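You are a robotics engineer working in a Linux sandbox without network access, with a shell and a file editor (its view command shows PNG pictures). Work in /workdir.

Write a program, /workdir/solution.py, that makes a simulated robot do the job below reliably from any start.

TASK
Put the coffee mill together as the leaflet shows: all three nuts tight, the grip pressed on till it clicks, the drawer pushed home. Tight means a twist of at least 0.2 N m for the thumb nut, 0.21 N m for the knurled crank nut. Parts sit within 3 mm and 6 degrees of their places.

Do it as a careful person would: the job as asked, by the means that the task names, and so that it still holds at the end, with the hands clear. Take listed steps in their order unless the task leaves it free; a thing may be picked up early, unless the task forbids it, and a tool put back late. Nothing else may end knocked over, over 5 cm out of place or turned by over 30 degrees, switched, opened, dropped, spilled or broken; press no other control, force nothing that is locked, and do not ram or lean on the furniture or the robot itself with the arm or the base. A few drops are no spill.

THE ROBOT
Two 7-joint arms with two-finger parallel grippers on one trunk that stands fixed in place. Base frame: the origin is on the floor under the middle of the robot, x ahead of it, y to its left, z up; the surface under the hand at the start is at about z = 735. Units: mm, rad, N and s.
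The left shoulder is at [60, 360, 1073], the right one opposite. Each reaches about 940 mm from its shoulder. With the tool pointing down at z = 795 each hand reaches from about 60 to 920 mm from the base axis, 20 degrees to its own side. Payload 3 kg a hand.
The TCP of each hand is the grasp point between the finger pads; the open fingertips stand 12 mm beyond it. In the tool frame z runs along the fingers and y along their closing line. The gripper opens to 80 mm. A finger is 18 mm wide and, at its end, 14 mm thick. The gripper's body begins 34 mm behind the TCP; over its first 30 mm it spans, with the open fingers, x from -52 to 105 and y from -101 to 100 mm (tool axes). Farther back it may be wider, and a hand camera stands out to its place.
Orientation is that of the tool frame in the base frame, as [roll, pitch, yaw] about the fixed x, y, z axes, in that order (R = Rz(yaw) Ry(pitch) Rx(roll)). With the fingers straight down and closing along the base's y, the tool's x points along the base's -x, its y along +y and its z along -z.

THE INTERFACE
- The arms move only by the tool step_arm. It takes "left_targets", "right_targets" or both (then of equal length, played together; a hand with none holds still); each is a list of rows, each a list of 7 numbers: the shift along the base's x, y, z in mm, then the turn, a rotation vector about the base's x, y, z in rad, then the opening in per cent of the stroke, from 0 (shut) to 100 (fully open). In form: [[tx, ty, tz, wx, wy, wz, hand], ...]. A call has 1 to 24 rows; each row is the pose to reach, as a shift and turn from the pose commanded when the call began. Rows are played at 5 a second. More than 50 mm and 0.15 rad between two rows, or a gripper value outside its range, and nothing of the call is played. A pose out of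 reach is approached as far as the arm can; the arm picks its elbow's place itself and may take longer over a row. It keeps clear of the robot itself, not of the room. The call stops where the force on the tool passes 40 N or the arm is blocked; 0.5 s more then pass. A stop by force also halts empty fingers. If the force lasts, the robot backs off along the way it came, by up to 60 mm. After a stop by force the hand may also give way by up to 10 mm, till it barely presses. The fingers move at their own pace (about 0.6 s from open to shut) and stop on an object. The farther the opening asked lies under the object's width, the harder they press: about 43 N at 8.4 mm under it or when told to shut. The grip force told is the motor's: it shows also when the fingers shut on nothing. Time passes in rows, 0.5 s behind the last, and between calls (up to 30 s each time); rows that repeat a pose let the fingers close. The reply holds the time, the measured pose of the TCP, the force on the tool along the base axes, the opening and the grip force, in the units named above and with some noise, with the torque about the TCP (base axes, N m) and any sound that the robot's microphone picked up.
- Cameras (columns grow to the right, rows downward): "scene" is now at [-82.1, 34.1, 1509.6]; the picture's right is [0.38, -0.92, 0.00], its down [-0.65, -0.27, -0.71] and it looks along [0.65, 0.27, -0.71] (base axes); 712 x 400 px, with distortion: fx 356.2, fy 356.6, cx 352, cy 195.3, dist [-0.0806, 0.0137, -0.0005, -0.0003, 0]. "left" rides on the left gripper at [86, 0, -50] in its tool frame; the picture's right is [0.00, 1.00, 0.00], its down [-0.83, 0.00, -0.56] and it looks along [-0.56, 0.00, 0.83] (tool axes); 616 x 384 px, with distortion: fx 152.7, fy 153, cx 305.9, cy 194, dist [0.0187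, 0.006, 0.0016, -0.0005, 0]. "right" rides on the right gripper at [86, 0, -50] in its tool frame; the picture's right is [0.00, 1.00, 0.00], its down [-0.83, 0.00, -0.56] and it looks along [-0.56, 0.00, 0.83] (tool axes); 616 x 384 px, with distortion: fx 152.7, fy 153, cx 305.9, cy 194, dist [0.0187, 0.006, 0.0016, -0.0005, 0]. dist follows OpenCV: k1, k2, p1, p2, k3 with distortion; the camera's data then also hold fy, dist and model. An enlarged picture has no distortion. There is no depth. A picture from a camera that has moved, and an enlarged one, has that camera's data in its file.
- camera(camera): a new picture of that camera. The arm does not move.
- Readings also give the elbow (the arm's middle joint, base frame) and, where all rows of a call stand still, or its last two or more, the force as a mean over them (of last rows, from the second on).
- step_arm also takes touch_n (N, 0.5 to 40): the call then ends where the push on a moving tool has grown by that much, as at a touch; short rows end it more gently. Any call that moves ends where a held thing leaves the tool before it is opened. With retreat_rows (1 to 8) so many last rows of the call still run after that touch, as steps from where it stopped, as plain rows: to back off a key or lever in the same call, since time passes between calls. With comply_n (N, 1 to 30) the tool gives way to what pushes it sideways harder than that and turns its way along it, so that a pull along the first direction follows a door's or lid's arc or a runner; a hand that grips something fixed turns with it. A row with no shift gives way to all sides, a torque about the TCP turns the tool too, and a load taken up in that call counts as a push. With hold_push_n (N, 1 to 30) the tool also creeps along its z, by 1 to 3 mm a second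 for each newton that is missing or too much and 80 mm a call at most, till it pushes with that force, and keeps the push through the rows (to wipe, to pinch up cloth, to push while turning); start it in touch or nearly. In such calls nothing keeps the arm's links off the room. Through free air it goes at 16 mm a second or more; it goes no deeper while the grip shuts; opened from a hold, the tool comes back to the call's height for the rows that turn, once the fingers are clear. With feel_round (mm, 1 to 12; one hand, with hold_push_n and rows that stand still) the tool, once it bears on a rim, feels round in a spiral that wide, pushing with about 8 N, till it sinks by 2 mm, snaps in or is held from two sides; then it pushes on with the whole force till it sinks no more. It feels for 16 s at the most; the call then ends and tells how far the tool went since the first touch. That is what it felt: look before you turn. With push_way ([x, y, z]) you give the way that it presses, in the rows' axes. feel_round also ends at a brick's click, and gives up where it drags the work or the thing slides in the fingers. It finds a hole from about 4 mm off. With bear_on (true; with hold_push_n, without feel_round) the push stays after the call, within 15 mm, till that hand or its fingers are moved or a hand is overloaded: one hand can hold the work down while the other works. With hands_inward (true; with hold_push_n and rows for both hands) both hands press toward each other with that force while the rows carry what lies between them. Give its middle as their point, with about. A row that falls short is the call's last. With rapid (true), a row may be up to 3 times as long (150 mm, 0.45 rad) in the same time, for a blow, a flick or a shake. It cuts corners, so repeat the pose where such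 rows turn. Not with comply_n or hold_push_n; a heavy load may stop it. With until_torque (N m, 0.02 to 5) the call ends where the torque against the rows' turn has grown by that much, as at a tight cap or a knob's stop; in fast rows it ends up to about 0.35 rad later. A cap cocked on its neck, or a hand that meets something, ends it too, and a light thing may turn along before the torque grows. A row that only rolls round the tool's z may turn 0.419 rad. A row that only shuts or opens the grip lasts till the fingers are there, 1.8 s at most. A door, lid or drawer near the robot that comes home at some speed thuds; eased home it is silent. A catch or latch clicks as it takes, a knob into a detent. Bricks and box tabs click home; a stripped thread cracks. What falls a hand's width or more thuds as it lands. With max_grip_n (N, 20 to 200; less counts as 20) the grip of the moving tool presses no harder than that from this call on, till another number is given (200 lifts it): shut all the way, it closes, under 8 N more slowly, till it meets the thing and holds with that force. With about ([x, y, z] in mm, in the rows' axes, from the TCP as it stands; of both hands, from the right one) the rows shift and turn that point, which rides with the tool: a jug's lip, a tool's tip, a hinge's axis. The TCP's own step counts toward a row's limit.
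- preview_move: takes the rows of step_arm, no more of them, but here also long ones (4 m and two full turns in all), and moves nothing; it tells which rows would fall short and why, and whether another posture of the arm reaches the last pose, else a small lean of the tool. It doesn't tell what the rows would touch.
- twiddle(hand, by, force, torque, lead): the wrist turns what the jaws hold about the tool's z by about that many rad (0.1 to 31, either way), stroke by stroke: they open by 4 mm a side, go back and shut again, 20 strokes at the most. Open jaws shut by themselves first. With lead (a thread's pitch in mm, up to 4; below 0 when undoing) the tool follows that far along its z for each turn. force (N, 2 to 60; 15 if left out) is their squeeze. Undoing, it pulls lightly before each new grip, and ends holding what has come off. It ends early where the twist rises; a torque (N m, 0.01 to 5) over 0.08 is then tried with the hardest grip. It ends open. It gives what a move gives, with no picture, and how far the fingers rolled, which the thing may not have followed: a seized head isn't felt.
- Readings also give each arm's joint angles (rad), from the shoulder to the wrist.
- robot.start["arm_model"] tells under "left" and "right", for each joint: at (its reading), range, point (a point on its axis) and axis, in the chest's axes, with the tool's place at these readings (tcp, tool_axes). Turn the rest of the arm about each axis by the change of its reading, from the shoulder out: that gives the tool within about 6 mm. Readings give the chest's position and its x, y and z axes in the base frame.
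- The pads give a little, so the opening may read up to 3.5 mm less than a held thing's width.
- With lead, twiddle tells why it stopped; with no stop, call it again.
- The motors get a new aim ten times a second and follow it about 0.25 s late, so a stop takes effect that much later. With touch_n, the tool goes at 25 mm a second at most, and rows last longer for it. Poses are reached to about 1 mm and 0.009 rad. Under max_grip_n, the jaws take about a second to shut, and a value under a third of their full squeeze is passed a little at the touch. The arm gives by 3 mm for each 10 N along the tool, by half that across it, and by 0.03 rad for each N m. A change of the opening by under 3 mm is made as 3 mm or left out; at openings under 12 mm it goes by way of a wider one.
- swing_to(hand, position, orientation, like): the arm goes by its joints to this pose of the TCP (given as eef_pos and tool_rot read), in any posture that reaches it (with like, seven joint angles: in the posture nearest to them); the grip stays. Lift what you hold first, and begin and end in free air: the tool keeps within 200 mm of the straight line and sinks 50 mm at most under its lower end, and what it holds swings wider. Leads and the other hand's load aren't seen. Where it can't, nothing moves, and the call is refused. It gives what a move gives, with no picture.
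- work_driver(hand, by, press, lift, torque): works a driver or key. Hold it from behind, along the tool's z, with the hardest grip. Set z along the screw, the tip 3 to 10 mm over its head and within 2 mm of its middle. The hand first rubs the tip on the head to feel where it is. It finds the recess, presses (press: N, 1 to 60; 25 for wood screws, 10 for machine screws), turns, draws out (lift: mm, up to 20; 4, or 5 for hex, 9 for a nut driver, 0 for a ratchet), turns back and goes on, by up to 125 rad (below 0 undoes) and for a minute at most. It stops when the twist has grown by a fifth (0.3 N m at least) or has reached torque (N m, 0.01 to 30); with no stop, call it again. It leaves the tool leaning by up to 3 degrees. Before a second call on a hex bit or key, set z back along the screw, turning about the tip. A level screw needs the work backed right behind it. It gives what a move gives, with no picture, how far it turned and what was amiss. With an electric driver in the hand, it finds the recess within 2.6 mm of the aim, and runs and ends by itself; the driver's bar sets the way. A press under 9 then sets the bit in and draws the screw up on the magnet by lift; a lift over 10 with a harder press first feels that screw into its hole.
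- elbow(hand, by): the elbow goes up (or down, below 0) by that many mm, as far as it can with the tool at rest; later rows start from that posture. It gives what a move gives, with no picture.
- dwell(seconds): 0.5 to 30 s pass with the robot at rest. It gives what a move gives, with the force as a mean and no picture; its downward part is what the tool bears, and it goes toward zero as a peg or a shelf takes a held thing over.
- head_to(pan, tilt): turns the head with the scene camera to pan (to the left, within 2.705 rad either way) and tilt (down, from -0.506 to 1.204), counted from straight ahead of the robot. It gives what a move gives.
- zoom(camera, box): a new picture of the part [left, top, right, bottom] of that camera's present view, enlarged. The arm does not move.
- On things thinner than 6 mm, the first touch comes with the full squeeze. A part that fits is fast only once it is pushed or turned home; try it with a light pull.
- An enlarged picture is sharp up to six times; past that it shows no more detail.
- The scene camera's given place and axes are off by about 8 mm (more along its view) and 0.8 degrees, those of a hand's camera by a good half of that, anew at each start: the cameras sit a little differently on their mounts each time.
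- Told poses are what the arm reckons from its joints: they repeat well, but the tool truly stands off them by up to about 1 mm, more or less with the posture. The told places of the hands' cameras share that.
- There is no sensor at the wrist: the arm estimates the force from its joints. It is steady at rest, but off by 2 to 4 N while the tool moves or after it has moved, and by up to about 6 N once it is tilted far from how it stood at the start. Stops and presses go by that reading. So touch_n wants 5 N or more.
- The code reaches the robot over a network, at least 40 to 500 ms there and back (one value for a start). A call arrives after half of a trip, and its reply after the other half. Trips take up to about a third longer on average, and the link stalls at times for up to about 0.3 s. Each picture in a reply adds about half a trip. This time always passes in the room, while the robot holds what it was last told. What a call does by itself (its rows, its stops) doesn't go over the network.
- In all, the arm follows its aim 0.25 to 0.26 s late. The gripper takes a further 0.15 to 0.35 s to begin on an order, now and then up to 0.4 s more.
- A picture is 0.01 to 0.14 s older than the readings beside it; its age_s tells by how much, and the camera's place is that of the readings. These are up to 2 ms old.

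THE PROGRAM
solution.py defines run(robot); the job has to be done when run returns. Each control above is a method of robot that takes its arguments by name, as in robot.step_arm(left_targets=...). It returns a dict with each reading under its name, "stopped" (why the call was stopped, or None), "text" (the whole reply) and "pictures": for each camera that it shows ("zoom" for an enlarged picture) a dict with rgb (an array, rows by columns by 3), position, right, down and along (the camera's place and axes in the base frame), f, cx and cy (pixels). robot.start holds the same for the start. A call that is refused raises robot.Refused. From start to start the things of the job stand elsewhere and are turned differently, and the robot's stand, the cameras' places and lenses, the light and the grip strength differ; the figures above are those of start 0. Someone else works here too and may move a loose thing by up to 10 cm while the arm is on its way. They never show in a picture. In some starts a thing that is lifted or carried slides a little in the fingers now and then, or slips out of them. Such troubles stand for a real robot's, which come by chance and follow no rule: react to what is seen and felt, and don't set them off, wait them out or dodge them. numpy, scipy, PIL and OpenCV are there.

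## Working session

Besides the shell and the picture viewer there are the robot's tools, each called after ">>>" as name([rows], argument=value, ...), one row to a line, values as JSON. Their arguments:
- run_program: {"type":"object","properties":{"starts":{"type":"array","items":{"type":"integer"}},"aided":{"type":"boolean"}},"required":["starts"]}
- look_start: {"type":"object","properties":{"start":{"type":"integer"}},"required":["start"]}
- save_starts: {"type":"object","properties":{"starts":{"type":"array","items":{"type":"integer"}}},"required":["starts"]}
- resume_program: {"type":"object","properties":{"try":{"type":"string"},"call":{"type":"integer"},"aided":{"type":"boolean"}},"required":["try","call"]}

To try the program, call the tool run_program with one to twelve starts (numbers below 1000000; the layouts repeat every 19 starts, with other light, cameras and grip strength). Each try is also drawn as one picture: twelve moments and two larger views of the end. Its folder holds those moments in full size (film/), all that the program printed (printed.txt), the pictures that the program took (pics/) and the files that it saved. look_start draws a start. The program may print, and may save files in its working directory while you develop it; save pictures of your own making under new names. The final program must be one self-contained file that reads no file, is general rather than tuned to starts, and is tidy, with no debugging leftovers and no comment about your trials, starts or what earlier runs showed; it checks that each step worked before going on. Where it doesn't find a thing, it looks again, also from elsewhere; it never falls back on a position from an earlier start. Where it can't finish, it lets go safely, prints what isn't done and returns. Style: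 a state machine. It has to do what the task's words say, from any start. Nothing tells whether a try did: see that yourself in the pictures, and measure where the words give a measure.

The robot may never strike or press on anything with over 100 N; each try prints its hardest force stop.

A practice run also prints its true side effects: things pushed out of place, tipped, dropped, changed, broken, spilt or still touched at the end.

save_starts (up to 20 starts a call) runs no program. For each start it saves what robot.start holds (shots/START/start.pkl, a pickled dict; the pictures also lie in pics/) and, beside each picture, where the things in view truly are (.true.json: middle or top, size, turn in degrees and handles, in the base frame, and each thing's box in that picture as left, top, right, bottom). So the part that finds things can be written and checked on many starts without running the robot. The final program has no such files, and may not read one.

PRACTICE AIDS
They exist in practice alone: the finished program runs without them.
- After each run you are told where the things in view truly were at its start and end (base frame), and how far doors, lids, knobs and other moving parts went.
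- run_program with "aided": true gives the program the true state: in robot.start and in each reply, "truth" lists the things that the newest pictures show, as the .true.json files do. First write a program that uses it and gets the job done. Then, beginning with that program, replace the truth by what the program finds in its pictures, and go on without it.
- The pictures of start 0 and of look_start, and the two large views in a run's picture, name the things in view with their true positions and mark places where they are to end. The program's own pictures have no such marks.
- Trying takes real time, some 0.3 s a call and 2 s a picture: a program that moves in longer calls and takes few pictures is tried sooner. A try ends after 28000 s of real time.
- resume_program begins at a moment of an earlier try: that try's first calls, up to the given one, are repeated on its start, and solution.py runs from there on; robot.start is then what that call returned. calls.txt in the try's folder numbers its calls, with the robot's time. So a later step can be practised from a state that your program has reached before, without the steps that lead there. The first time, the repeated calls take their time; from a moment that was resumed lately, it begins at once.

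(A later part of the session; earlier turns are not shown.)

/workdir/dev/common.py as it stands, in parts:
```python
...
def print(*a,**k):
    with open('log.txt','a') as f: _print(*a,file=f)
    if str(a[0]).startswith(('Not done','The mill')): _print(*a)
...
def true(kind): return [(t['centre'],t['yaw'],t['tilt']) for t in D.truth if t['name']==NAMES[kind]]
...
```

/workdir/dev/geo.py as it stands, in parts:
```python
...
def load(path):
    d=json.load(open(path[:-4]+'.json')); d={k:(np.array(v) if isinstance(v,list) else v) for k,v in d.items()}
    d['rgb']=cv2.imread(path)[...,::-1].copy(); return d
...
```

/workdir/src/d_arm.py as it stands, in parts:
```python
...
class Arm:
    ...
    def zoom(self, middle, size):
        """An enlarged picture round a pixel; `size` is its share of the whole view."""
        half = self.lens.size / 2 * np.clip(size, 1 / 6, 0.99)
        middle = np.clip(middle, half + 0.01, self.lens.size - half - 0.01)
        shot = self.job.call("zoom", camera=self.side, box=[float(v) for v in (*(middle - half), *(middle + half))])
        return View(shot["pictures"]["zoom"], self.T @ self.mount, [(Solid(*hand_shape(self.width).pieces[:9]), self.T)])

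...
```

```bash
cd /workdir && cat > /tmp/t.py <<'EOF'
import pickle,glob,numpy as np,json,os
for n in sorted(int(os.path.basename(d)) for d in glob.glob('/workdir/shots/*')):
    s=pickle.load(open(f'/workdir/shots/{n}/start.pkl','rb')); c=s['pictures']['scene']
    p,a=np.array(c['position']),np.array(c['along']); hit=p+a*(734.5-p[2])/a[2]
    best={}
    for cam in('scene','left','right'):
        for t in json.load(open(f'/workdir/shots/{n}/pics/000_{cam}.true.json'))['things']: best[(t['name'],tuple(t['centre']))]=t
    ys=[t['centre'][1] for t in best.values() if 'table' not in t['name'] and 'leaflet' not in t['name']]
    case=[t['centre'][:2] for t in best.values() if t['name']=='coffee mill case']
    print(n,n%19,s['head pan, tilt'],hit[:2].round(),'parts y',min(ys),max(ys),'case',case,'L',s['left_eef_pos'],'R',s['right_eef_pos'])
EOF
python3 /tmp/t.py; for d in runs/063_start* runs/048_start*; do python3 - <<EOF
import json,numpy as np
c=json.load(open('$d/pics/000_scene.json')); l=json.load(open('$d/pics/000_left.json')); r=json.load(open('$d/pics/000_right.json'))
p,a=np.array(c['position']),np.array(c['along']); print('$d',(p+a*(734.5-p[2])/a[2])[:2].round(),np.round(l['position']),np.round(r['position']))
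EOF
done
```

```text
0 0 [0.394, 0.785] [634. 332.] parts y 20.0 771.0 case [[547.0, 468.0]] L [440.6, 515.9, 1026.1] R [408.7, 36.4, 1059.8]
1 1 [0.442, 0.862] [507. 317.] parts y -88.0 759.0 case [[788.0, 288.0]] L [220.7, 748.3, 1010.6] R [484.9, 10.8, 1105.3]
2 2 [0.295, 0.841] [576. 225.] parts y -55.0 743.0 case [[626.0, 311.0]] L [399.3, 572.8, 1081.9] R [408.7, 38.1, 1083.1]
3 3 [0.267, 0.805] [639. 219.] parts y -8.0 753.0 case [[768.0, 334.0]] L [395.4, 411.8, 1047.9] R [548.8, 19.9, 1076.8]
4 4 [0.29, 0.784] [666. 247.] parts y -91.0 744.0 case [[671.0, 388.0]] L [359.2, 384.5, 1101.0] R [483.8, 29.3, 1019.8]
5 5 [0.309, 0.784] [660. 264.] parts y -81.0 698.0 case [[685.0, 387.0]] L [367.5, 518.3, 1010.6] R [554.8, 2.2, 1059.5]
6 6 [0.468, 0.82] [557. 365.] parts y 51.0 722.0 case [[614.0, 419.0]] L [396.2, 445.8, 1026.1] R [407.6, 45.5, 1086.3]
7 7 [0.459, 0.808] [577. 367.] parts y 45.0 848.0 case [[626.0, 369.0]] L [359.1, 432.0, 1077.1] R [566.3, 33.0, 1018.8]
8 8 [0.375, 0.831] [571. 289.] parts y -54.0 805.0 case [[483.0, 439.0]] L [357.2, 373.6, 1113.4] R [533.0, 14.3, 1104.4]
9 9 [0.372, 0.801] [617. 304.] parts y -105.0 715.0 case [[587.0, 388.0]] L [386.6, 517.4, 1049.0] R [406.9, 54.9, 1098.0]
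10 10 [0.211, 0.766] [714. 188.] parts y -12.0 667.0 case [[698.0, 341.0]] L [379.3, 356.9, 1070.4] R [407.8, 46.4, 1074.9]
11 11 [0.389, 0.813] [594. 310.] parts y -96.0 674.0 case [[524.0, 401.0]] L [405.6, 535.4, 1056.7] R [483.7, 36.8, 1074.6]
12 12 [0.38, 0.817] [590. 301.] parts y -81.0 704.0 case [[642.0, 372.0]] L [484.4, 487.4, 1028.5] R [520.0, 2.1, 1034.4]
13 13 [0.449, 0.84] [537. 337.] parts y 50.0 829.0 case [[618.0, 496.0]] L [375.3, 446.4, 1036.3] R [409.0, 32.1, 1074.0]
14 14 [0.508, 0.85] [500. 370.] parts y -43.0 813.0 case [[615.0, 409.0]] L [418.8, 435.8, 1099.7] R [478.9, 77.8, 1054.2]
15 15 [0.339, 0.791] [643. 285.] parts y -82.0 712.0 case [[668.0, 395.0]] L [412.3, 492.4, 1012.4] R [480.1, 69.0, 1032.7]
16 16 [0.429, 0.794] [608. 354.] parts y -28.0 825.0 case [[675.0, 484.0]] L [463.2, 503.6, 1029.7] R [408.4, 46.2, 1105.7]
17 17 [-0.382, 0.796] [ 622. -316.] parts y -782.0 18.0 case [[666.0, -118.0]] L [408.4, -41.3, 1059.6] R [362.9, -426.3, 1070.1]
18 18 [0.222, 0.813] [634. 181.] parts y -95.0 614.0 case [[756.0, 196.0]] L [449.7, 498.8, 1008.1] R [484.2, 35.3, 1030.7]
28 9 [0.431, 0.822] [567. 336.] parts y -105.0 715.0 case [[587.0, 388.0]] L [393.2, 545.2, 1021.5] R [405.6, 60.5, 1070.0]
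30 11 [0.265, 0.82] [615. 211.] parts y -96.0 674.0 case [[524.0, 401.0]] L [390.8, 443.6, 1017.7] R [484.7, 33.8, 1063.7]
33 14 [0.496, 0.86] [491. 354.] parts y -43.0 813.0 case [[615.0, 409.0]] L [366.6, 446.9, 1052.9] R [408.3, 45.1, 1081.5]
34 15 [0.326, 0.798] [635. 271.] parts y -82.0 712.0 case [[668.0, 395.0]] L [402.0, 471.0, 1110.3] R [483.6, 40.4, 1021.3]
36 17 [-0.3, 0.808] [ 626. -244.] parts y -782.0 18.0 case [[666.0, -118.0]] L [482.0, -49.8, 1028.6] R [463.5, -487.8, 1056.0]
43 5 [0.36, 0.803] [619. 295.] parts y -81.0 698.0 case [[685.0, 387.0]] L [380.7, 491.2, 1096.2] R [484.4, 28.7, 1113.5]
46 8 [0.372, 0.84] [559. 283.] parts y -54.0 805.0 case [[483.0, 439.0]] L [418.5, 451.6, 1031.6] R [484.0, 38.8, 1036.0]
57 0 [0.443, 0.791] [608. 366.] parts y 20.0 771.0 case [[547.0, 468.0]] L [391.0, 546.7, 1012.3] R [407.7, 44.5, 1072.4]
63 6 [0.36, 0.805] [614. 293.] parts y 51.0 722.0 case [[614.0, 419.0]] L [416.1, 461.8, 1021.8] R [476.9, 89.1, 1041.0]
64 7 [0.717, 0.695] [616. 680.] parts y 45.0 848.0 case [[626.0, 369.0]] L [363.4, 542.0, 1033.5] R [548.4, 24.1, 1051.7]
70 13 [0.487, 0.857] [499. 351.] parts y 50.0 829.0 case [[618.0, 496.0]] L [418.3, 491.4, 1079.6] R [408.5, 39.1, 1102.4]
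runs/063_start60 [616. 292.] [ 299.  371. 1162.] [ 492.   -8. 1160.]
runs/063_start61 [627. 265.] [ 329.  528. 1072.] [ 319.   66. 1144.]
runs/063_start62 [528. 308.] [ 299.  471. 1163.] [ 320.   59. 1127.]
runs/063_start63 [614. 293.] [ 330.  462. 1073.] [ 391.   89. 1092.]
runs/063_start64 [616. 680.] [ 276.  541. 1084.] [ 462.   25. 1102.]
runs/063_start65 [558. 333.] [ 283.  554. 1138.] [ 320.   62. 1138.]
runs/063_start66 [481. 464.] [ 385.  485. 1069.] [ 377. -476. 1166.]
runs/063_start67 [710. 233.] [ 395.  508. 1165.] [ 493.  -20. 1095.]
runs/063_start68 [601. 267.] [ 267.  499. 1128.] [ 320.   63. 1107.]
runs/063_start69 [590. 298.] [ 291.  535. 1138.] [ 322.   41. 1131.]
runs/063_start70 [499. 351.] [ 332.  492. 1131.] [ 322.   39. 1153.]
runs/063_start71 [573. 319.] [ 272.  528. 1154.] [ 390.   93. 1098.]Traceback (most recent call last):
  File "<stdin>", line 2, in <module>
FileNotFoundError: [Errno 2] No such file or directory: 'runs/048_start48/pics/000_scene.json'
Traceback (most recent call last):
  File "<stdin>", line 2, in <module>
FileNotFoundError: [Errno 2] No such file or directory: 'runs/048_start49/pics/000_scene.json'
Traceback (most recent call last):
  File "<stdin>", line 2, in <module>
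FileNotFoundError: [Errno 2] No such file or directory: 'runs/048_start50/pics/000_scene.json'
Traceback (most recent call last):
  File "<stdin>", line 2, in <module>
FileNotFoundError: [Errno 2] No such file or directory: 'runs/048_start51/pics/000_scene.json'
Traceback (most recent call last):
  File "<stdin>", line 2, in <module>
FileNotFoundError: [Errno 2] No such file or directory: 'runs/048_start52/pics/000_scene.json'
Traceback (most recent call last):
  File "<stdin>", line 2, in <module>
FileNotFoundError: [Errno 2] No such file or directory: 'runs/048_start53/pics/000_scene.json'
Traceback (most recent call last):
  File "<stdin>", line 2, in <module>
FileNotFoundError: [Errno 2] No such file or directory: 'runs/048_start54/pics/000_scene.json'
Traceback (most recent call last):
  File "<stdin>", line 2, in <module>
FileNotFoundError: [Errno 2] No such file or directory: 'runs/048_start55/pics/000_scene.json'
Traceback (most recent call last):
  File "<stdin>", line 2, in <module>
FileNotFoundError: [Errno 2] No such file or directory: 'runs/048_start56/pics/000_scene.json'
Traceback (most recent call last):
  File "<stdin>", line 2, in <module>
FileNotFoundError: [Errno 2] No such file or directory: 'runs/048_start57/pics/000_scene.json'
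Traceback (most recent call last):
  File "<stdin>", line 2, in <module>
FileNotFoundError: [Errno 2] No such file or directory: 'runs/048_start58/pics/000_scene.json'
Traceback (most recent call last):
  File "<stdin>", line 2, in <module>
FileNotFoundError: [Errno 2] No such file or directory: 'runs/048_start59/pics/000_scene.json'
```

>>> save_starts(starts=[200,201,202,203,204,205,206,207,208,209,210,211,212,213,214,215,216,217,218,219])

```text
shots/200: start.pkl, pics/000_scene.true.json, pics/000_right.true.json, pics/000_left.true.json
shots/201: start.pkl, pics/000_scene.true.json, pics/000_right.true.json, pics/000_left.true.json
shots/202: start.pkl, pics/000_scene.true.json, pics/000_right.true.json, pics/000_left.true.json
shots/203: start.pkl, pics/000_scene.true.json, pics/000_right.true.json, pics/000_left.true.json
shots/204: start.pkl, pics/000_scene.true.json, pics/000_right.true.json, pics/000_left.true.json
shots/205: start.pkl, pics/000_scene.true.json, pics/000_right.true.json, pics/000_left.true.json
shots/206: start.pkl, pics/000_scene.true.json, pics/000_right.true.json, pics/000_left.true.json
shots/207: start.pkl, pics/000_scene.true.json, pics/000_right.true.json, pics/000_left.true.json
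shots/208: start.pkl, pics/000_scene.true.json, pics/000_right.true.json, pics/000_left.true.json
shots/209: start.pkl, pics/000_scene.true.json, pics/000_right.true.json, pics/000_left.true.json
shots/210: start.pkl, pics/000_scene.true.json, pics/000_right.true.json, pics/000_left.true.json
shots/211: start.pkl, pics/000_scene.true.json, pics/000_right.true.json, pics/000_left.true.json
shots/212: start.pkl, pics/000_scene.true.json, pics/000_right.true.json, pics/000_left.true.json
shots/213: start.pkl, pics/000_scene.true.json, pics/000_right.true.json, pics/000_left.true.json
shots/214: start.pkl, pics/000_scene.true.json, pics/000_right.true.json, pics/000_left.true.json
shots/215: start.pkl, pics/000_scene.true.json, pics/000_right.true.json, pics/000_left.true.json
shots/216: start.pkl, pics/000_scene.true.json, pics/000_right.true.json, pics/000_left.true.json
shots/217: start.pkl, pics/000_scene.true.json, pics/000_right.true.json, pics/000_left.true.json
shots/218: start.pkl, pics/000_scene.true.json, pics/000_right.true.json, pics/000_left.true.json
shots/219: start.pkl, pics/000_scene.true.json, pics/000_right.true.json, pics/000_left.true.json
```

```bash
cd /workdir; python3 /tmp/t.py | tail -20; du -sh runs shots; df -h . | tail -1; ls runs/063_start63/pics | tail -150 | grep png | tr '\n' ' '; sed -n 235,275p runs/063_start63/calls.txt | tr '\n' ';'
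```

```text
200 10 [0.403, 0.796] [616. 333.] parts y -12.0 667.0 case [[698.0, 341.0]] L [407.4, 359.5, 1106.9] R [615.8, 36.4, 1087.2]
201 11 [0.377, 0.82] [587. 297.] parts y -96.0 674.0 case [[524.0, 401.0]] L [407.2, 482.3, 1046.6] R [476.6, 89.3, 1022.0]
202 12 [0.419, 0.841] [543. 314.] parts y -81.0 704.0 case [[642.0, 372.0]] L [494.3, 492.2, 1105.7] R [408.1, 44.0, 1063.8]
203 13 [0.361, 0.846] [553. 271.] parts y 50.0 829.0 case [[618.0, 496.0]] L [373.2, 457.1, 1082.3] R [525.9, 22.9, 1045.9]
204 14 [0.501, 0.852] [501. 364.] parts y -43.0 813.0 case [[615.0, 409.0]] L [335.9, 497.5, 1077.4] R [483.7, 29.1, 1080.6]
205 15 [0.407, 0.822] [575. 318.] parts y -82.0 712.0 case [[668.0, 395.0]] L [441.0, 501.1, 1034.1] R [408.7, 39.5, 1111.2]
206 16 [0.415, 0.796] [610. 341.] parts y -28.0 825.0 case [[675.0, 484.0]] L [343.8, 524.9, 1082.1] R [478.0, 81.6, 1075.0]
207 17 [-0.379, 0.805] [ 609. -308.] parts y -782.0 18.0 case [[666.0, -118.0]] L [654.3, 25.8, 1091.1] R [370.1, -365.8, 1091.2]
208 18 [0.236, 0.819] [622. 189.] parts y -95.0 614.0 case [[756.0, 196.0]] L [421.4, 539.9, 1117.6] R [406.8, 50.3, 1085.6]
209 0 [0.408, 0.792] [617. 338.] parts y 20.0 771.0 case [[547.0, 468.0]] L [377.4, 424.4, 1046.9] R [478.3, 81.8, 1033.9]
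210 1 [0.485, 0.892] [455. 326.] parts y -88.0 759.0 case [[788.0, 288.0]] L [378.6, 477.6, 1019.8] R [542.4, -3.6, 1046.3]
211 2 [0.318, 0.815] [611. 255.] parts y -55.0 743.0 case [[626.0, 311.0]] L [382.6, 412.1, 1065.6] R [484.4, 25.1, 1063.7]
212 3 [0.67, 0.754] [555. 571.] parts y -8.0 753.0 case [[768.0, 334.0]] L [391.6, 406.8, 1090.4] R [566.8, -31.6, 1027.9]
213 4 [0.463, 0.86] [502. 333.] parts y -91.0 744.0 case [[671.0, 388.0]] L [378.6, 554.8, 1010.7] R [406.3, 56.9, 1108.7]
214 5 [0.4, 0.833] [562. 307.] parts y -81.0 698.0 case [[685.0, 387.0]] L [419.5, 520.5, 1068.1] R [408.0, 49.3, 1082.9]
215 6 [0.358, 0.806] [613. 291.] parts y 51.0 722.0 case [[614.0, 419.0]] L [385.2, 534.3, 1050.3] R [519.7, 35.7, 1077.2]
216 7 [0.403, 0.803] [604. 328.] parts y 45.0 848.0 case [[626.0, 369.0]] L [445.0, 505.9, 1034.8] R [476.9, 88.5, 1104.6]
217 8 [0.471, 0.846] [519. 348.] parts y -54.0 805.0 case [[483.0, 439.0]] L [342.9, 450.2, 1077.0] R [482.2, 56.1, 1025.3]
218 9 [0.295, 0.803] [635. 243.] parts y -105.0 715.0 case [[587.0, 388.0]] L [454.6, 482.8, 1020.9] R [657.9, -16.8, 1019.6]
219 10 [0.258, 0.763] [711. 231.] parts y -12.0 667.0 case [[698.0, 341.0]] L [447.8, 475.5, 1098.0] R [579.9, -31.1, 1090.5]
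13G	runs
162M	shots
/dev/vda        252G   15G   68G  18% /
293_zoom.png 294_zoom.png 295_zoom.png 296_zoom.png 299_zoom.png 302_zoom.png 306_zoom.png 309_zoom.png 310_zoom.png 311_zoom.png 312_zoom.png 315_zoom.png 319_zoom.png 322_zoom.png 327_zoom.png 328_zoom.png 329_zoom.png 330_zoom.png 334_zoom.png 336_zoom.png 338_zoom.png 345_zoom.png 346_zoom.png 347_zoom.png 348_zoom.png 352_zoom.png 355_zoom.png 357_zoom.png 359_zoom.png 360_zoom.png 361_zoom.png 362_zoom.png 366_zoom.png 369_zoom.png 372_zoom.png 374_zoom.png 375_zoom.png 376_zoom.png 377_zoom.png 380_zoom.png 384_zoom.png 387_zoom.png 389_zoom.png 390_zoom.png 391_zoom.png 392_zoom.png 395_zoom.png 397_zoom.png 401_zoom.png 404_zoom.png 405_zoom.png 406_zoom.png 407_zoom.png 411_zoom.png 415_zoom.png 417_zoom.png 421_zoom.png 422_zoom.png 423_zoom.png 424_zoom.png 427_zoom.png 430_zoom.png 433_zoom.png 434_zoom.png 435_zoom.png 436_zoom.png 440_zoom.png 443_zoom.png 447_zoom.png 448_zoom.png 449_zoom.png 450_zoom.png 453_zoom.png 457_zoom.png 459_zoom.png 235 501.6 s step_arm;236 505.5 s step_arm;237 505.5 s zoom;238 511.8 s step_arm;239 516.2 s step_arm;240 516.2 s zoom;241 524.9 s step_arm;242 527.1 s step_arm;243 527.1 s zoom;244 527.2 s zoom;245 527.3 s zoom;246 527.4 s zoom;247 535.7 s step_arm;248 536.9 s step_arm;249 541.2 s step_arm;250 541.3 s zoom;251 550.4 s step_arm;252 555.1 s step_arm;253 555.1 s zoom;254 560.2 s step_arm;255 561.1 s step_arm;256 561.2 s zoom;257 568.8 s step_arm;258 570.9 s step_arm;259 570.9 s zoom;260 571.0 s zoom;261 571.1 s zoom;262 571.2 s zoom;263 581.7 s step_arm;264 585.6 s step_arm;265 585.7 s zoom;266 591.2 s step_arm;267 595.5 s step_arm;268 595.6 s zoom;269 602.0 s step_arm;270 607.6 s step_arm;271 607.6 s zoom;272 615.0 s step_arm;273 615.8 s step_arm;274 615.8 s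 zoom;275 615.9 s zoom;
```

```bash
cd /workdir && cat > dev/t_pat.py <<'EOF'
import sys,itertools
for d in sys.argv[1:]:
    L=[l.split() for l in open(d+'/calls.txt') if l[0].isdigit()]
    k=max([i for i,l in enumerate(L) if l[3]=='twiddle'],default=0)
    k=next((i for i in range(k,len(L)) if L[i][3]=='swing_to'),None)
    if k is None: continue
    s=''
    for name,g in itertools.groupby(L[k:],key=lambda l:l[3]):
        g=list(g)
        s+={'step_arm':str(len(g)),'zoom':'.'*len(g),'swing_to':f' SW@{g[0][0]} ','elbow':'e'}.get(name,name)
    print(d[-2:],s)
EOF
python3 dev/t_pat.py runs/063_start*; cat dev/t_end.py | head -40
```

```text
60  SW@273 4..76..76..58..13..13..12..12..10..10..10..12..10..10..10..10..10....6..7..2.1.2.1.2...2.3...6...2.1.2.1.2.5.1.2.1.2..2..7....1..3
61  SW@278 4..76..28..28..76..22..13..12..13..9..9..9..10..10..10..10..12..10..10....6..8..2.1.2.1.2...2.3...6...2.1.2.1.3.6.1.2.1.2..2..8....1..3
62  SW@312 4..76..76..60..13..13..11..12..8..9..9..9..9..9..9..9....6..7..2.1.2.1.2...2.3...7...2.1.2.1.2.6.1.2.1.3..2..7....1..3
65  SW@306 4..76..76..16..16..10..10..10..10..10..9..9..9..9..9..9..9..9..9..9..9..9..9..9..9..9..9..9..9..9..9..9..9..9..9..9..18..1 SW@872 4..11..9..10..10..9..9..9..9..9..9..9..9..9..9..10..9..10..9..10..9..9....6..7..7..2.1.2.1.1...26.2...22.1...6.3...6...2.1.2.1.2..2..1..2..1..2..8....1..3
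66  SW@266 5..76..76..30..10..10..22..15..9..9..9..10..9..9..11..9..9..11..11..9..9..11..11..11..9..11..9..9..9..9..9..9..9..9..9..9..18..1 SW@871 4..11..9..9..9..9..9..12..9..9..9..9....6..8..2.1.3....2.2.2.1.2.1.1...2.3...5...2.1.2.1.2.5.1.2.1.2..2..9....1..3
67  SW@386 4..76..76..76..12..13..13..13..11..11..11..11..11..11..11..11..11..11....7..7..2.1.2.1.3...2.3...7...3.1.2.1.3..2..7....1..3
68  SW@373 3e1..76..76..76..13..13..13..13..10..10..10..10..10..9..9..9..9..9....7..7..2.1.2.1.2...2.3...5...1e2.1.2.1.4....2.1.3.1.2.1.3.8.1.2.1.2..2..1..3..1..2..1..3..5.5.1.2.1.4....2.1.3.1.2.1.2..2..1..3..1..2..1..3..5.5.1.2.1.2..2..8....1..3
69  SW@265 4..76..76..28..16..10..10..10..8..8..8..8..8..8..8..8..8..8....7..7..2.1.2.1.1...4.3...6...2.1.2.1.3..2..10....1..3
70  SW@349 4..76..76..60..19..10..12..10..10..10..10..12..10..10..10..12..10....7..7..2.1.3....2.1.2.1.2.1.2...2.3...5...2.1.2.1.2..2..34....1..3
71  SW@361 3e1..76..76..18..30..28..12..12..12..10..12..12..12..12..10..12..12..13..10..12..10..12..12..12..12..12..10..12..10..12..12....7..8..2.1.2.1.2...4.3...6...1e2.1.2.1.3.8.1.2.1.2..2..1..2..9....1..3
import numpy as np
# case(x,y,yaw) ring(x,y,yaw) spindle hopper bridge(x,y,yaw) crank(x,y,yaw) drawer(x,y,yaw) thumbA thumbB knurled grip
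R={48:[(696,341,-167),(696,341,13),(697,342),(696,341),(697,342,-167),(658,332,-166),(691,362,-167),(755,355),(638,327),(696,341),(617,321)],
49:[(525,400,177),(524,400,-3),(524,400),(523,401),(524,400,-3),(483,404,175),(527,422,177),(584,397),(465,404),(522,400),(440,407)],
50:[(640,371,-39),(640,371,-39),(640,371),(639,371),(640,371,141),(671,345,-40),(626,355,-39),(594,409),(687,333),(641,370),(704,317)],
51:[(598,483,-91),(598,484,-91),(597,484),(598,485),(598,484,90),(597,444,-90),(576,483,-91),(599,543),(597,423),(597,483),(597,401)],
52:[(616,408,-2),(615,409,-2),(616,407),(615,410),(615,408,178),(656,406,-2),(614,386,-2),(556,410),(675,406),(617,407),(699,405)],
53:[(667,394,-176),(667,394,4),(667,394),(667,393),(667,394,-177),(626,391,-175),(666,416,-176),(608,390),(727,398),(666,394),(584,388)],
54:[(648,449,-89),(648,449,91),(648,448),(648,450),(648,449,-90),(648,408,-89),(626,448,-89),(647,509),(649,389),(648,448),(649,366)],
55:[(665,-118,-15),(664,-118,-15),(665,-118),(663,-120),(664,-119,165),(704,-128,-14),(659,-140,-15),(607,-103),(722,-134),(666,-119),(745,-139)],
56:[(755,194,-26),(755,194,-26),(755,194),(754,193),(755,194,154),(792,176,-26),(745,174,-26),(701,221),(809,168),(756,194),(830,157)],
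57:[(547,466,179),(546,467,179),(546,466),(546,466),(546,467,-1),(505,466,-179),(547,488,179),(607,465),(487,468),(544,466),(462,465)],
58:[(788,287,-105),(788,287,-104),(787,286),(788,287),(788,286,-104),(777,247,-105),(767,293,-105),(803,345),(773,229),(787,285),(766,206)],
59:[(626,311,-162),(626,311,18),(626,311),(627,311),(626,312,-162),(588,298,-162),(619,332,-162),(683,329),(568,293),(625,311),(547,285)]}
d=lambda a:np.array([np.cos(np.radians(a)),np.sin(np.radians(a))]); n=np.linalg.norm
print('start ring spin hopp brid drawer thumbs | on its carrier: crank knurl grip | from case: crank knurl grip | deg crank')
for s,(c,r,sp,h,b,cr,dr,t1,t2,k,g) in R.items():
    C=np.array(c[:2],float); P=lambda p:np.array(p[:2],float); hub=P(cr)-39.7*d(cr[2])
    th=max(min(n(P(t)-C-e*60*d(c[2])) for e in(-1,1)) for t in(t1,t2))
    print(s,*[f'{v:4.1f}' for v in(n(P(r)-C),n(P(sp)-C),n(P(h)-C),n(P(b)-C),n(P(dr)-C-22.3*d(c[2]-90)),th)],'|',*[f'{v:4.1f}' for v in(n(hub-sp),n(P(k)-sp),n(P(g)-hub-81.7*d(cr[2])))],'|',*[f'{v:4.1f}' for v in(n(P(cr)-C-39.7*d(c[2])),n(P(k)-C),n(P(g)-C-81.7*d(c[2])))],'|',(cr[2]-c[2]+180)%360-180)
```

```bash
cd /workdir && cat > dev/t_turn.py <<'EOF'
import json,glob,numpy as np,sys
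# start: nut start (x,y,yaw), case (x,y,yaw) at end, spindle yaw end, nut yaw end
def go(run,R):
  for s,(n,c,sp,ne) in R.items():
    fs=sorted(glob.glob(f'/workdir/runs/{run}_start{s}/pics/*zoom.json'),key=lambda f:int(f.split('/')[-1].split('_')[0]))
    P=[]
    for f in fs:
        j=json.load(open(f)); r,d,a=[np.array(j[k]) for k in('right','down','along')]
        x=-.83*d-.56*a; z=-.56*d+.83*a
        P.append((int(f.split('/')[-1].split('_')[0]),np.array(j['position'])-86*x+50*z,np.degrees(np.arctan2(r[1],r[0]))))
    k=[i for i,p in enumerate(P) if np.linalg.norm(p[1]-(n[0],n[1],751))<14]
    if not k: print(s,'no pick'); continue
    k=k[0]; m=next(i for i in range(k,len(P)) if np.linalg.norm(P[i][1]-(c[0],c[1],926))<10)
    relay=[p[0] for p in P[k+1:m] if p[1][2]<765]
    y=n[2]+P[m][2]-P[k][2]; rel1=ne-sp; sp0=c[2]+90*round((sp-c[2])/90)
    print(s,P[k][0],P[m][0],relay,'total',round(2160+((y-sp0)-rel1)%360))
if __name__=='__main__':
  go('063',{60:((493,245,175),(767,333,-124),-138,-36),61:((550,149,-94),(670,388,26),-167,65),62:((725,-81,-129),(684,387,-92),-103,99),
65:((419,186,-142),(483,440,2),-102,-111),66:((699,1,120),(587,387,32),-164,136),67:((544,75,7),(699,340,-167),-179,-172),68:((693,148,-164),(523,400,176),-107,2),
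69:((565,207,-123),(642,372,-39),-128,-86),70:((472,282,-27),(609,481,-88),-100,123),71:((466,98,119),(615,408,-2),-93,146)})
EOF
python3 dev/t_turn.py; cat runs/063_start69/pics/300_zoom.json 2>/dev/null || ls runs/063_start69/pics | tail -3
```

```text
60 294 302 [] total 2373
61 297 305 [] total 2373
62 313 341 [333] total 2185
65 327 336 [] total 2517
66 285 294 [] total 2162
67 407 422 [] total 2356
68 385 399 [] total 2368
69 283 291 [] total 2161
70 370 378 [] total 2374
71 388 397 [] total 2167
746_zoom.png
747_zoom.json
747_zoom.png
```

```bash
cd /workdir; cat > /tmp/t.py <<'EOF'
import json,glob,numpy as np
R={60:([(546,261,162),(751,-8,-94)],[(801,382,93),(733,283,-98)],-1),61:([(495,426,124),(495,-91,-87)],[(615,361,119),(723,414,-50)],0),
65:([(705,477,-146),(520,88,-140)],[(423,438,-152),(543,443,-147)],0),66:([(720,84,-4),(850,170,-147)],[(535,356,20),(638,417,53)],-1),
69:([(500,9,15),(483,-81,148)],[(596,410,85),(689,334,157)],0),71:([(732,339,-42),(711,257,-38)],[(555,410,123),(675,405,-67)],0)}
for s,(A,B,dc) in R.items():
    fs=sorted(glob.glob(f'/workdir/runs/063_start{s}/pics/*zoom.json'),key=lambda f:int(f.split('/')[-1].split('_')[0]))
    P=[]
    for f in fs:
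        j=json.load(open(f)); r,d,a=[np.array(j[k]) for k in('right','down','along')]
        x=-.83*d-.56*a; z=-.56*d+.83*a
        P.append((int(f.split('/')[-1].split('_')[0]),np.array(j['position'])-86*x+50*z,np.degrees(np.arctan2(r[1],r[0]))))
    for n in A:
        k=[i for i,p in enumerate(P) if np.linalg.norm(p[1]-(n[0],n[1],751))<14]
        if not k: continue
        k=k[0]; m,b=next((i,b) for i in range(k,len(P)) for b in B if np.linalg.norm(P[i][1]-(b[0],b[1],892))<10)
        print(s,P[k][0],P[m][0],[p[0] for p in P[k+1:m] if p[1][2]<765],round((n[2]+P[m][2]-P[k][2]-b[2]+dc)%360))
EOF
python3 /tmp/t.py; for r in 055 057; do echo == $r; grep -vE "fit |inspect" runs/${r}_start46/log.txt | cut -c1-190 | head -60; done; cat dev/e_cycle.py; grep -n "def resumed" -A22 dev/common.py
```

```text
60 156 166 [] 4
60 209 218 [] 15
61 178 188 [] 16
61 222 231 [] 19
65 159 169 [] 23
65 212 221 [] 10
66 144 154 [] 8
66 199 227 [217] 327
69 160 170 [] 11
69 211 220 [] 12
71 219 250 [238] 328
71 293 302 [] 12
== 055
[1] left t 1570.0 [484.4 440.  919.3] yaw -152.50 tilt [0.32 0.11] F [1.4 3.4 2.1] M [-0.61, 0.35, -0.05] w 40.9 0.1
[1] right t 1570.0 [440.2 358.3 903.2] yaw 62.07 tilt [  0.23 -51.22] F [-2.7 -1.   2.9] M [-0.16, -0.13, 0.02] w 0.0 22.3
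{'case': ([483.0, 438.0, 808.0], 2.0, 0), 'spindle': ([483.0, 438.0, 852.0], 158.0, 1), 'crank': ([474.0, 398.0, 903.0], -104.0, 2), 'knurled': ([483.0, 437.0, 913.0], -129.0, 1)}
0 turned 68.0 total 68.0 H [-0.01  0.01  0.02  0.03 -0.03  0.05] M [-0.04 -0.12 -0.1  -0.16 -0.25 -0.14] W [28.7 28.7 28.7 28.7 28.7 28.7 28.7] F [2. 2. 2. 3. 3. 2.] off [-0.15 -0.49  0.2 ] 
1 turned 60.0 total 128.0 H [0.04 0.09 0.07 0.07 0.09 0.14] M [-0.1  -0.16 -0.19  0.1  -0.07  0.11] W [28.1 28.1 28.1 28.1 28.1 28.1 28.1] F [4. 3. 2. 3. 3. 4.] off [-0.25  0.59  0.31] [1.6 
2 turned 57.0 total 185.0 H [0.1  0.12 0.15 0.1  0.18 0.2 ] M [ 0.11  0.    0.06 -0.05 -0.01  0.08] W [29. 29. 29. 29. 29. 29. 29.] F [1. 2. 2. 1. 3. 3.] off [-0.25  0.59  0.44] [-0.5  1.2  
3 turned 43.0 total 228.0 H [0.17 0.33 0.27 0.34 0.32 0.42] M [0.03 0.03 0.16 0.23 0.23 0.29] W [28.7 28.7 28.1 28.1 28.1 28.1 28.1] F [3. 5. 6. 4. 3. 5.] off [-0.31  0.05 -0.11] [-0.7  2.3 
4 turned 36.0 total 264.0 H [0.13 0.21 0.36 0.38 0.33 0.34] M [-0.03 -0.03  0.22  0.23  0.23  0.29] W [29.  29.  28.1 28.1 28.1 28.1 28.1] F [3. 3. 6. 6. 6. 4.] off [ 0.4  -0.1  -0.33] [1.3 
5 turned 29.0 total 293.0 H [0.19 0.19 0.3  0.35 0.39 0.49] M [0.15 0.12 0.08 0.23 0.2  0.41] W [29.  29.  28.4 28.1 28.1 28.1 28.4] F [3. 4. 5. 4. 4. 6.] off [-0.59 -0.25 -0.03] [3.5 4.2 2.
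6 turned 1.0 total 294.0 H [0.2  0.4  0.61] M [0.05 0.22 0.26] W [29.  28.7 28.1 28.7] F [2. 4. 8.] off [ 1.51 -0.58 -0.01] [1.7 7.5 2.7] {'case': ([483.0, 438.0, 808.0], 2.0, 0), 'spindle':
7 turned -1.0 total 293.0 H [0.19 0.34 0.6 ] M [0.12 0.27 0.32] W [29.  29.  28.1 28.7] F [4. 2. 3.] off [-1.56  0.27  0.18] [1.4 3.4 2.1] {'case': ([483.0, 438.0, 808.0], 2.0, 0), 'spindle'
8 turned 1.0 total 294.0 H [0.22 0.24 0.58] M [0.01 0.06 0.36] W [29.  29.  28.1 28.7] F [2. 2. 5.] off [-0.05 -0.31 -0.21] [1.9 5.9 1.3] {'case': ([483.0, 438.0, 808.0], 2.0, 0), 'spindle':
9 turned -1.0 total 293.0 H [0.15 0.28 0.49] M [0.06 0.05 0.34] W [29.  29.  28.1 28.7] F [4. 2. 6.] off [ 0.54 -0.06 -0.12] [1.1 4.3 1. ] {'case': ([483.0, 438.0, 808.0], 2.0, 0), 'spindle'
10 turned 0.0 total 293.0 H [0.19 0.27 0.44] M [0.   0.17 0.45] W [29.  29.  28.1 28.7] F [5. 5. 5.] off [-0.4   0.1   0.09] [0.1 5.3 1. ] {'case': ([483.0, 438.0, 808.0], 2.0, 0), 'spindle'
== 057
[1] left t 1570.0 [484.3 440.  919.3] yaw -152.50 tilt [0.32 0.11] F [1.3 3.3 2.2] M [-0.6, 0.33, -0.05] w 40.9 0.0
[1] right t 1570.0 [440.3 358.2 903.3] yaw 62.07 tilt [  0.23 -51.22] F [-2.6 -1.1  3.1] M [-0.16, -0.12, 0.03] w 0.0 22.2
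({'spindle': ([483.0, 438.0, 852.0], 158.0, 1), 'crank': ([474.0, 398.0, 903.0], -104.0, 2), 'knurled': ([483.0, 437.0, 913.0], -129.0, 1)}, {'spindle': [789.0, 915.0], 'l crank': [888.0, 91
0 turned 68.0 total 68.0 at 5.0 H [0.02 0.03 0.   0.   0.04 0.05] Mxy [0.27 0.29 0.25 0.09 0.51 0.38] W [28.7 28.7 28.7 28.7 28.7 28.7 28.7] ({'spindle': ([482.0, 438.0, 852.0], 166.0, 1), '
1 turned 60.0 total 128.0 at 305.0 H [0.06 0.06 0.06 0.12 0.11 0.19] Mxy [0.35 0.23 0.34 0.49 0.48 0.54] W [28.1 28.1 28.1 28.1 28.1 28.1 28.1] ({'spindle': ([482.0, 438.0, 852.0], 166.0, 1)
2 turned 50.0 total 178.0 at 255.0 H [0.08 0.25 0.25 0.16 0.31 0.27] Mxy [0.22 0.4  0.28 0.23 0.44 0.26] W [29. 29. 29. 29. 29. 29. 29.] ({'spindle': ([482.0, 438.0, 852.0], 165.0, 1), 'cran
3 turned 45.0 total 223.0 at 210.0 H [0.21 0.32 0.32 0.36 0.47 0.4 ] Mxy [0.44 0.31 0.5  0.64 0.72 0.17] W [28.1 28.1 28.1 28.1 28.1 28.1 28.1] ({'spindle': ([482.0, 438.0, 852.0], 161.0, 1)
4 turned 6.0 total 229.0 at 204.0 H [0.25 0.33 0.68] Mxy [0.11 0.07 0.28] W [29.  29.  28.1 28.1] ({'spindle': ([482.0, 438.0, 852.0], 159.0, 1), 'crank': ([475.0, 398.0, 904.0], -101.0, 1),
5 turned 10.0 total 239.0 at 194.0 H [0.31 0.11 0.48 0.6 ] Mxy [0.28 0.11 0.13 0.38] W [29.  29.4 28.7 28.1 28.1] ({'spindle': ([483.0, 438.0, 852.0], 158.0, 1), 'crank': ([475.0, 398.0, 904
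6 turned 3.0 total 242.0 at 191.0 H [0.5  0.55] Mxy [0.24 0.18] W [28.1 28.4 29. ] ({'spindle': ([483.0, 438.0, 852.0], 159.0, 1), 'crank': ([476.0, 398.0, 904.0], -100.0, 1), 'knurled': ([4
   undo 4 H -0.00 M -0.16 w 29.0 nut-spindle 191.0 crank-spindle 101.0 crank -178.0
   undo 4 H 0.00 M -0.23 w 29.0 nut-spindle 191.0 crank-spindle 100.0 crank -173.0
   undo 4 H -0.00 M -0.26 w 29.0 nut-spindle 191.0 crank-spindle 100.0 crank -167.0
   undo 4 H -0.00 M -0.12 w 29.0 nut-spindle 191.0 crank-spindle 101.0 crank -161.0
   undo 4 H 0.00 M -0.2 w 29.0 nut-spindle 191.0 crank-spindle 101.0 crank -155.0
   undo 4 H -0.01 M -0.19 w 29.0 nut-spindle 191.0 crank-spindle 100.0 crank -150.0
   undo 4 H 0.01 M -0.11 w 29.0 nut-spindle 191.0 crank-spindle 101.0 crank -144.0
   undo 4 H -0.01 M -0.07 w 29.0 nut-spindle 191.0 crank-spindle 101.0 crank -138.0
   undo 4 H -0.10 M -0.23 w 29.0 nut-spindle 191.0 crank-spindle 100.0 crank -133.0
   undo 4 H -0.39 M -0.4 w 29.0 nut-spindle 195.0 crank-spindle 101.0 crank -131.0
   undo 4 H -0.40 M -0.35 w 29.0 nut-spindle 202.0 crank-spindle 101.0 crank -132.0
   undo 4 H -0.37 M -0.36 w 29.0 nut-spindle 208.0 crank-spindle 100.0 crank -133.0
   undo 5 H -0.15 M -0.47 w 29.0 nut-spindle 211.0 crank-spindle 101.0 crank -130.0
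   undo 5 H -0.13 M -0.36 w 29.0 nut-spindle 216.0 crank-spindle 100.0 crank -131.0
   undo 5 H -0.16 M -0.3 w 29.0 nut-spindle 222.0 crank-spindle 101.0 crank -131.0
   undo 5 H -0.08 M -0.38 w 29.0 nut-spindle 227.0 crank-spindle 100.0 crank -132.0
   undo 5 H -0.04 M -0.33 w 29.0 nut-spindle 233.0 crank-spindle 100.0 crank -132.0
   undo 5 H -0.09 M -0.42 w 29.0 nut-spindle 239.0 crank-spindle 100.0 crank -132.0
   undo 5 H -0.14 M -0.15 w 29.0 nut-spindle 245.0 crank-spindle 100.0 crank -133.0
   undo 5 H -0.11 M -0.34 w 29.0 nut-spindle 251.0 crank-spindle 100.0 crank -133.0
   undo 5 H -0.17 M -0.32 w 29.0 nut-spindle 257.0 crank-spindle 100.0 crank -133.0
   undo 5 H -0.13 M -0.28 w 29.0 nut-spindle 263.0 crank-spindle 100.0 crank -133.0
   undo 5 H -0.10 M -0.27 w 29.0 nut-spindle 268.0 crank-spindle 100.0 crank -133.0
   undo 5 H -0.09 M -0.2 w 29.0 nut-spindle 274.0 crank-spindle 100.0 crank -133.0
   undo 6 H -0.17 M -0.18 w 29.0 nut-spindle 278.0 crank-spindle 100.0 crank -132.0
   undo 6 H -0.14 M -0.08 w 29.0 nut-spindle 284.0 crank-spindle 99.0 crank -133.0
   undo 6 H -0.10 M -0.3 w 29.0 nut-spindle 290.0 crank-spindle 99.0 crank -133.0
   undo 6 H -0.09 M -0.23 w 29.0 nut-spindle 295.0 crank-spindle 99.0 crank -133.0
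   undo 6 H -0.11 M -0.34 w 29.0 nut-spindle 301.0 crank-spindle 99.0 crank -133.0
   undo 6 H -0.11 M -0.2 w 29.0 nut-spindle 308.0 crank-spindle 100.0 crank -133.0
   undo 6 H -0.12 M -0.31 w 29.0 nut-spindle 313.0 crank-spindle 99.0 crank -134.0
   undo 6 H -0.08 M -0.35 w 29.0 nut-spindle 319.0 crank-spindle 99.0 crank -134.0
   undo 6 H -0.05 M -0.42 w 29.0 nut-spindle 326.0 crank-spindle 100.0 crank -134.0
   undo 6 H -0.05 M -0.37 w 29.0 nut-spindle 332.0 crank-spindle 100.0 crank -134.0
   undo 6 H -0.07 M -0.31 w 29.0 nut-spindle 337.0 crank-spindle 100.0 crank -134.0
   undo 6 H -0.04 M -0.22 w 29.0 nut-spindle 343.0 crank-spindle 99.0 crank -135.0
   undo 7 H -0.03 M -0.14 w 28.7 nut-spindle 346.0 crank-spindle 99.0 crank -133.0
   undo 7 H -0.05 M -0.36 w 28.7 nut-spindle 353.0 crank-spindle 99.0 crank -134.0
   undo 7 H -0.03 M -0.41 w 28.7 nut-spindle 359.0 crank-spindle 99.0 crank -134.0
   undo 7 H -0.02 M -0.33 w 28.7 nut-spindle 5.0 crank-spindle 99.0 crank -134.0
   undo 7 H -0.06 M -0.37 w 28.7 nut-spindle 10.0 crank-spindle 99.0 crank -134.0
   undo 7 H -0.03 M -0.43 w 28.7 nut-spindle 17.0 crank-spindle 99.0 crank -135.0
   undo 7 H 0.02 M -0.28 w 28.7 nut-spindle 23.0 crank-spindle 99.0 crank -135.0
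   undo 7 H 0.06 M -0.37 w 28.7 nut-spindle 28.0 crank-spindle 97.0 crank -136.0
   undo 7 H 0.02 M -0.35 w 28.7 nut-spindle 33.0 crank-spindle 97.0 crank -136.0
   undo 7 H 0.04 M -0.4 w 28.7 nut-spindle 38.0 crank-spindle 97.0 crank -135.0
   undo 7 H 0.06 M -0.26 w 28.7 nut-spindle 43.0 crank-spindle 95.0 crank -136.0
   undo 7 H 0.05 M -0.29 w 28.7 nut-spindle 48.0 crank-spindle 95.0 crank -136.0
   undo 8 H 0.02 M -0.26 w 28.4 nut-spindle 51.0 crank-spindle 95.0 crank -134.0
   undo 8 H 0.01 M -0.22 w 28.4 nut-spindle 57.0 crank-spindle 95.0 crank -134.0
def run(robot):
    n=46
    st=pickle.load(open(f'/workdir/shots/{n}/start.pkl','rb')); robot.start.update(st)
    j=setup(robot,n); j.call('dwell',seconds=.5)
    for a in j.arms: a.opening=a.width
    arm,helper=sorted(j.arms,key=lambda a:-a.width); HT=helper.T
    middle=arm.T@flat(yaw=-STROKE); middle=flat(*middle[:3,3],yaw_of(middle@DOWN))@DOWN@flat(z=.4); wide=39
    rad=(helper.T-middle)[:2,3]; tan=np.array([rad[1],-rad[0]])/np.linalg.norm(rad)
    def twist(): return helper.force[:2]@tan*.085
    S=dict(total=2079,last=None,c0=None)
    def truth():
        j.call('zoom',camera=arm.side,box=[200.,100.,420.,330.])
        y={k:true(k)[0] for k in('case','spindle','knurled')}; now=y['knurled'][1]-y['spindle'][1]
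        if S['last'] is not None: S['total']+=(S['last']-now+180)%360-180
        else: S['c0']=np.array(y['case'][0][:2])
        S['last']=now; S['shift']=np.array(y['case'][0][:2])-S['c0']
        return S['total']
    def mid(): return flat(*S['shift'])@middle
    def plain(a,b):
        arm.go(mid()@flat(yaw=a),swing=.14); arm.jaws(0); arm.go(arm.T@flat(yaw=b-a),swing=.14); arm.jaws(wide)
    def cross(way):
        helper.go(HT@flat(z=-32),pace=16); plain(-.37*way,.37*way); helper.move(HT,pace=12)
    def rolls(step,per):
        k=int(np.ceil(abs(step)/per)); z=arm.T[:3,2]
        rows=[[0,0,-.16*step*i/k,*[float(v) for v in z*step*i/k],0] for i in range(1,k+1)]
        return j.call('step_arm',**{arm.side+'_targets':rows})['stopped']
    truth()
    for strat in('step','fast','rock','step','fast','rock'):
        still=0; print('==',strat)
        for s in range(13):
            arm.go(raised(mid(),8),mid()@flat(yaw=-STROKE),swing=.14); arm.jaws(0); idle=twist(); H=[];W=[arm.width]; before=S['total']
            for k in range(3 if strat=='fast' else 6):
                if strat=='rock':
                    T=arm.T; arm.play([T@flat(yaw=.05*i)@pose(turn=rot(.025*np.array(v))) for i,v in enumerate([(1,0,0),(0,1,0),(-1,0,0),(0,-1,0)],1)]+[T@flat(z=.03,yaw=.2)])
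                elif strat=='fast': arm.go(arm.T@flat(z=.06,yaw=0.4),swing=.14)
                else: arm.go(arm.T@flat(z=.03,yaw=0.2),swing=.12)
                H.append(twist()-idle); W.append(arm.width)
                if W[-1]>min(W)+.45 or W[-1]<27.5: break
            arm.jaws(wide); now=truth()
            print(s,'total',now,'H',np.array(H),'W',np.array(W),S['shift'])
            still=still+1 if now-before<3 else 0
            if still>=4: break
        cross(1)
        while truth()>2160: plain(.6,-.6)
        cross(-1); truth()
    arm.go(middle); arm.go(raised(arm.T,40),pace=12)
74:def resumed(robot,n,done=(),cal=True):
75-    st=pickle.load(open(f'/workdir/shots/{n}/start.pkl','rb')); robot.start.update(st)
76-    j=setup(robot,n); j.call('dwell',seconds=.5); seen=[]
77-    for c in('scene','left','right'): j.call('camera',camera=c); seen+=[t for t in D.truth if t not in seen]
78-    D.truth=seen
79-    for name in ('case',)+tuple(STEPS):
80-        th=j.things[name]; t=true(th.kind)
81-        if name in done:
82-            th.T=j.base(th).T@STEPS[name][1]; th.done=th.on_mill=True
83-            if name in('spindle','crank'): th.T=flat(*th.T[:3,3],np.radians(t[0][1]))
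84-        elif t and th.kind!='thumb': th.T=flat(*t[0][0][:2],TABLE+14*(name=='spindle'),np.radians(t[0][1]))@flat(-39.7*(name=='crank'),-31.3*(name=='drawer'))
85-    for a in j.arms:
86-        a.opening=a.width
87-        if cal and a.width>20: print('cal',a.calibrate())
88-    return j
```

>>> save_starts(starts=[69,71,65,66])

```text
shots/69: start.pkl, pics/000_scene.true.json, pics/000_right.true.json, pics/000_left.true.json
shots/71: start.pkl, pics/000_scene.true.json, pics/000_right.true.json, pics/000_left.true.json
shots/65: start.pkl, pics/000_scene.true.json, pics/000_right.true.json, pics/000_left.true.json
shots/66: start.pkl, pics/000_scene.true.json, pics/000_right.true.json, pics/000_left.true.json
```

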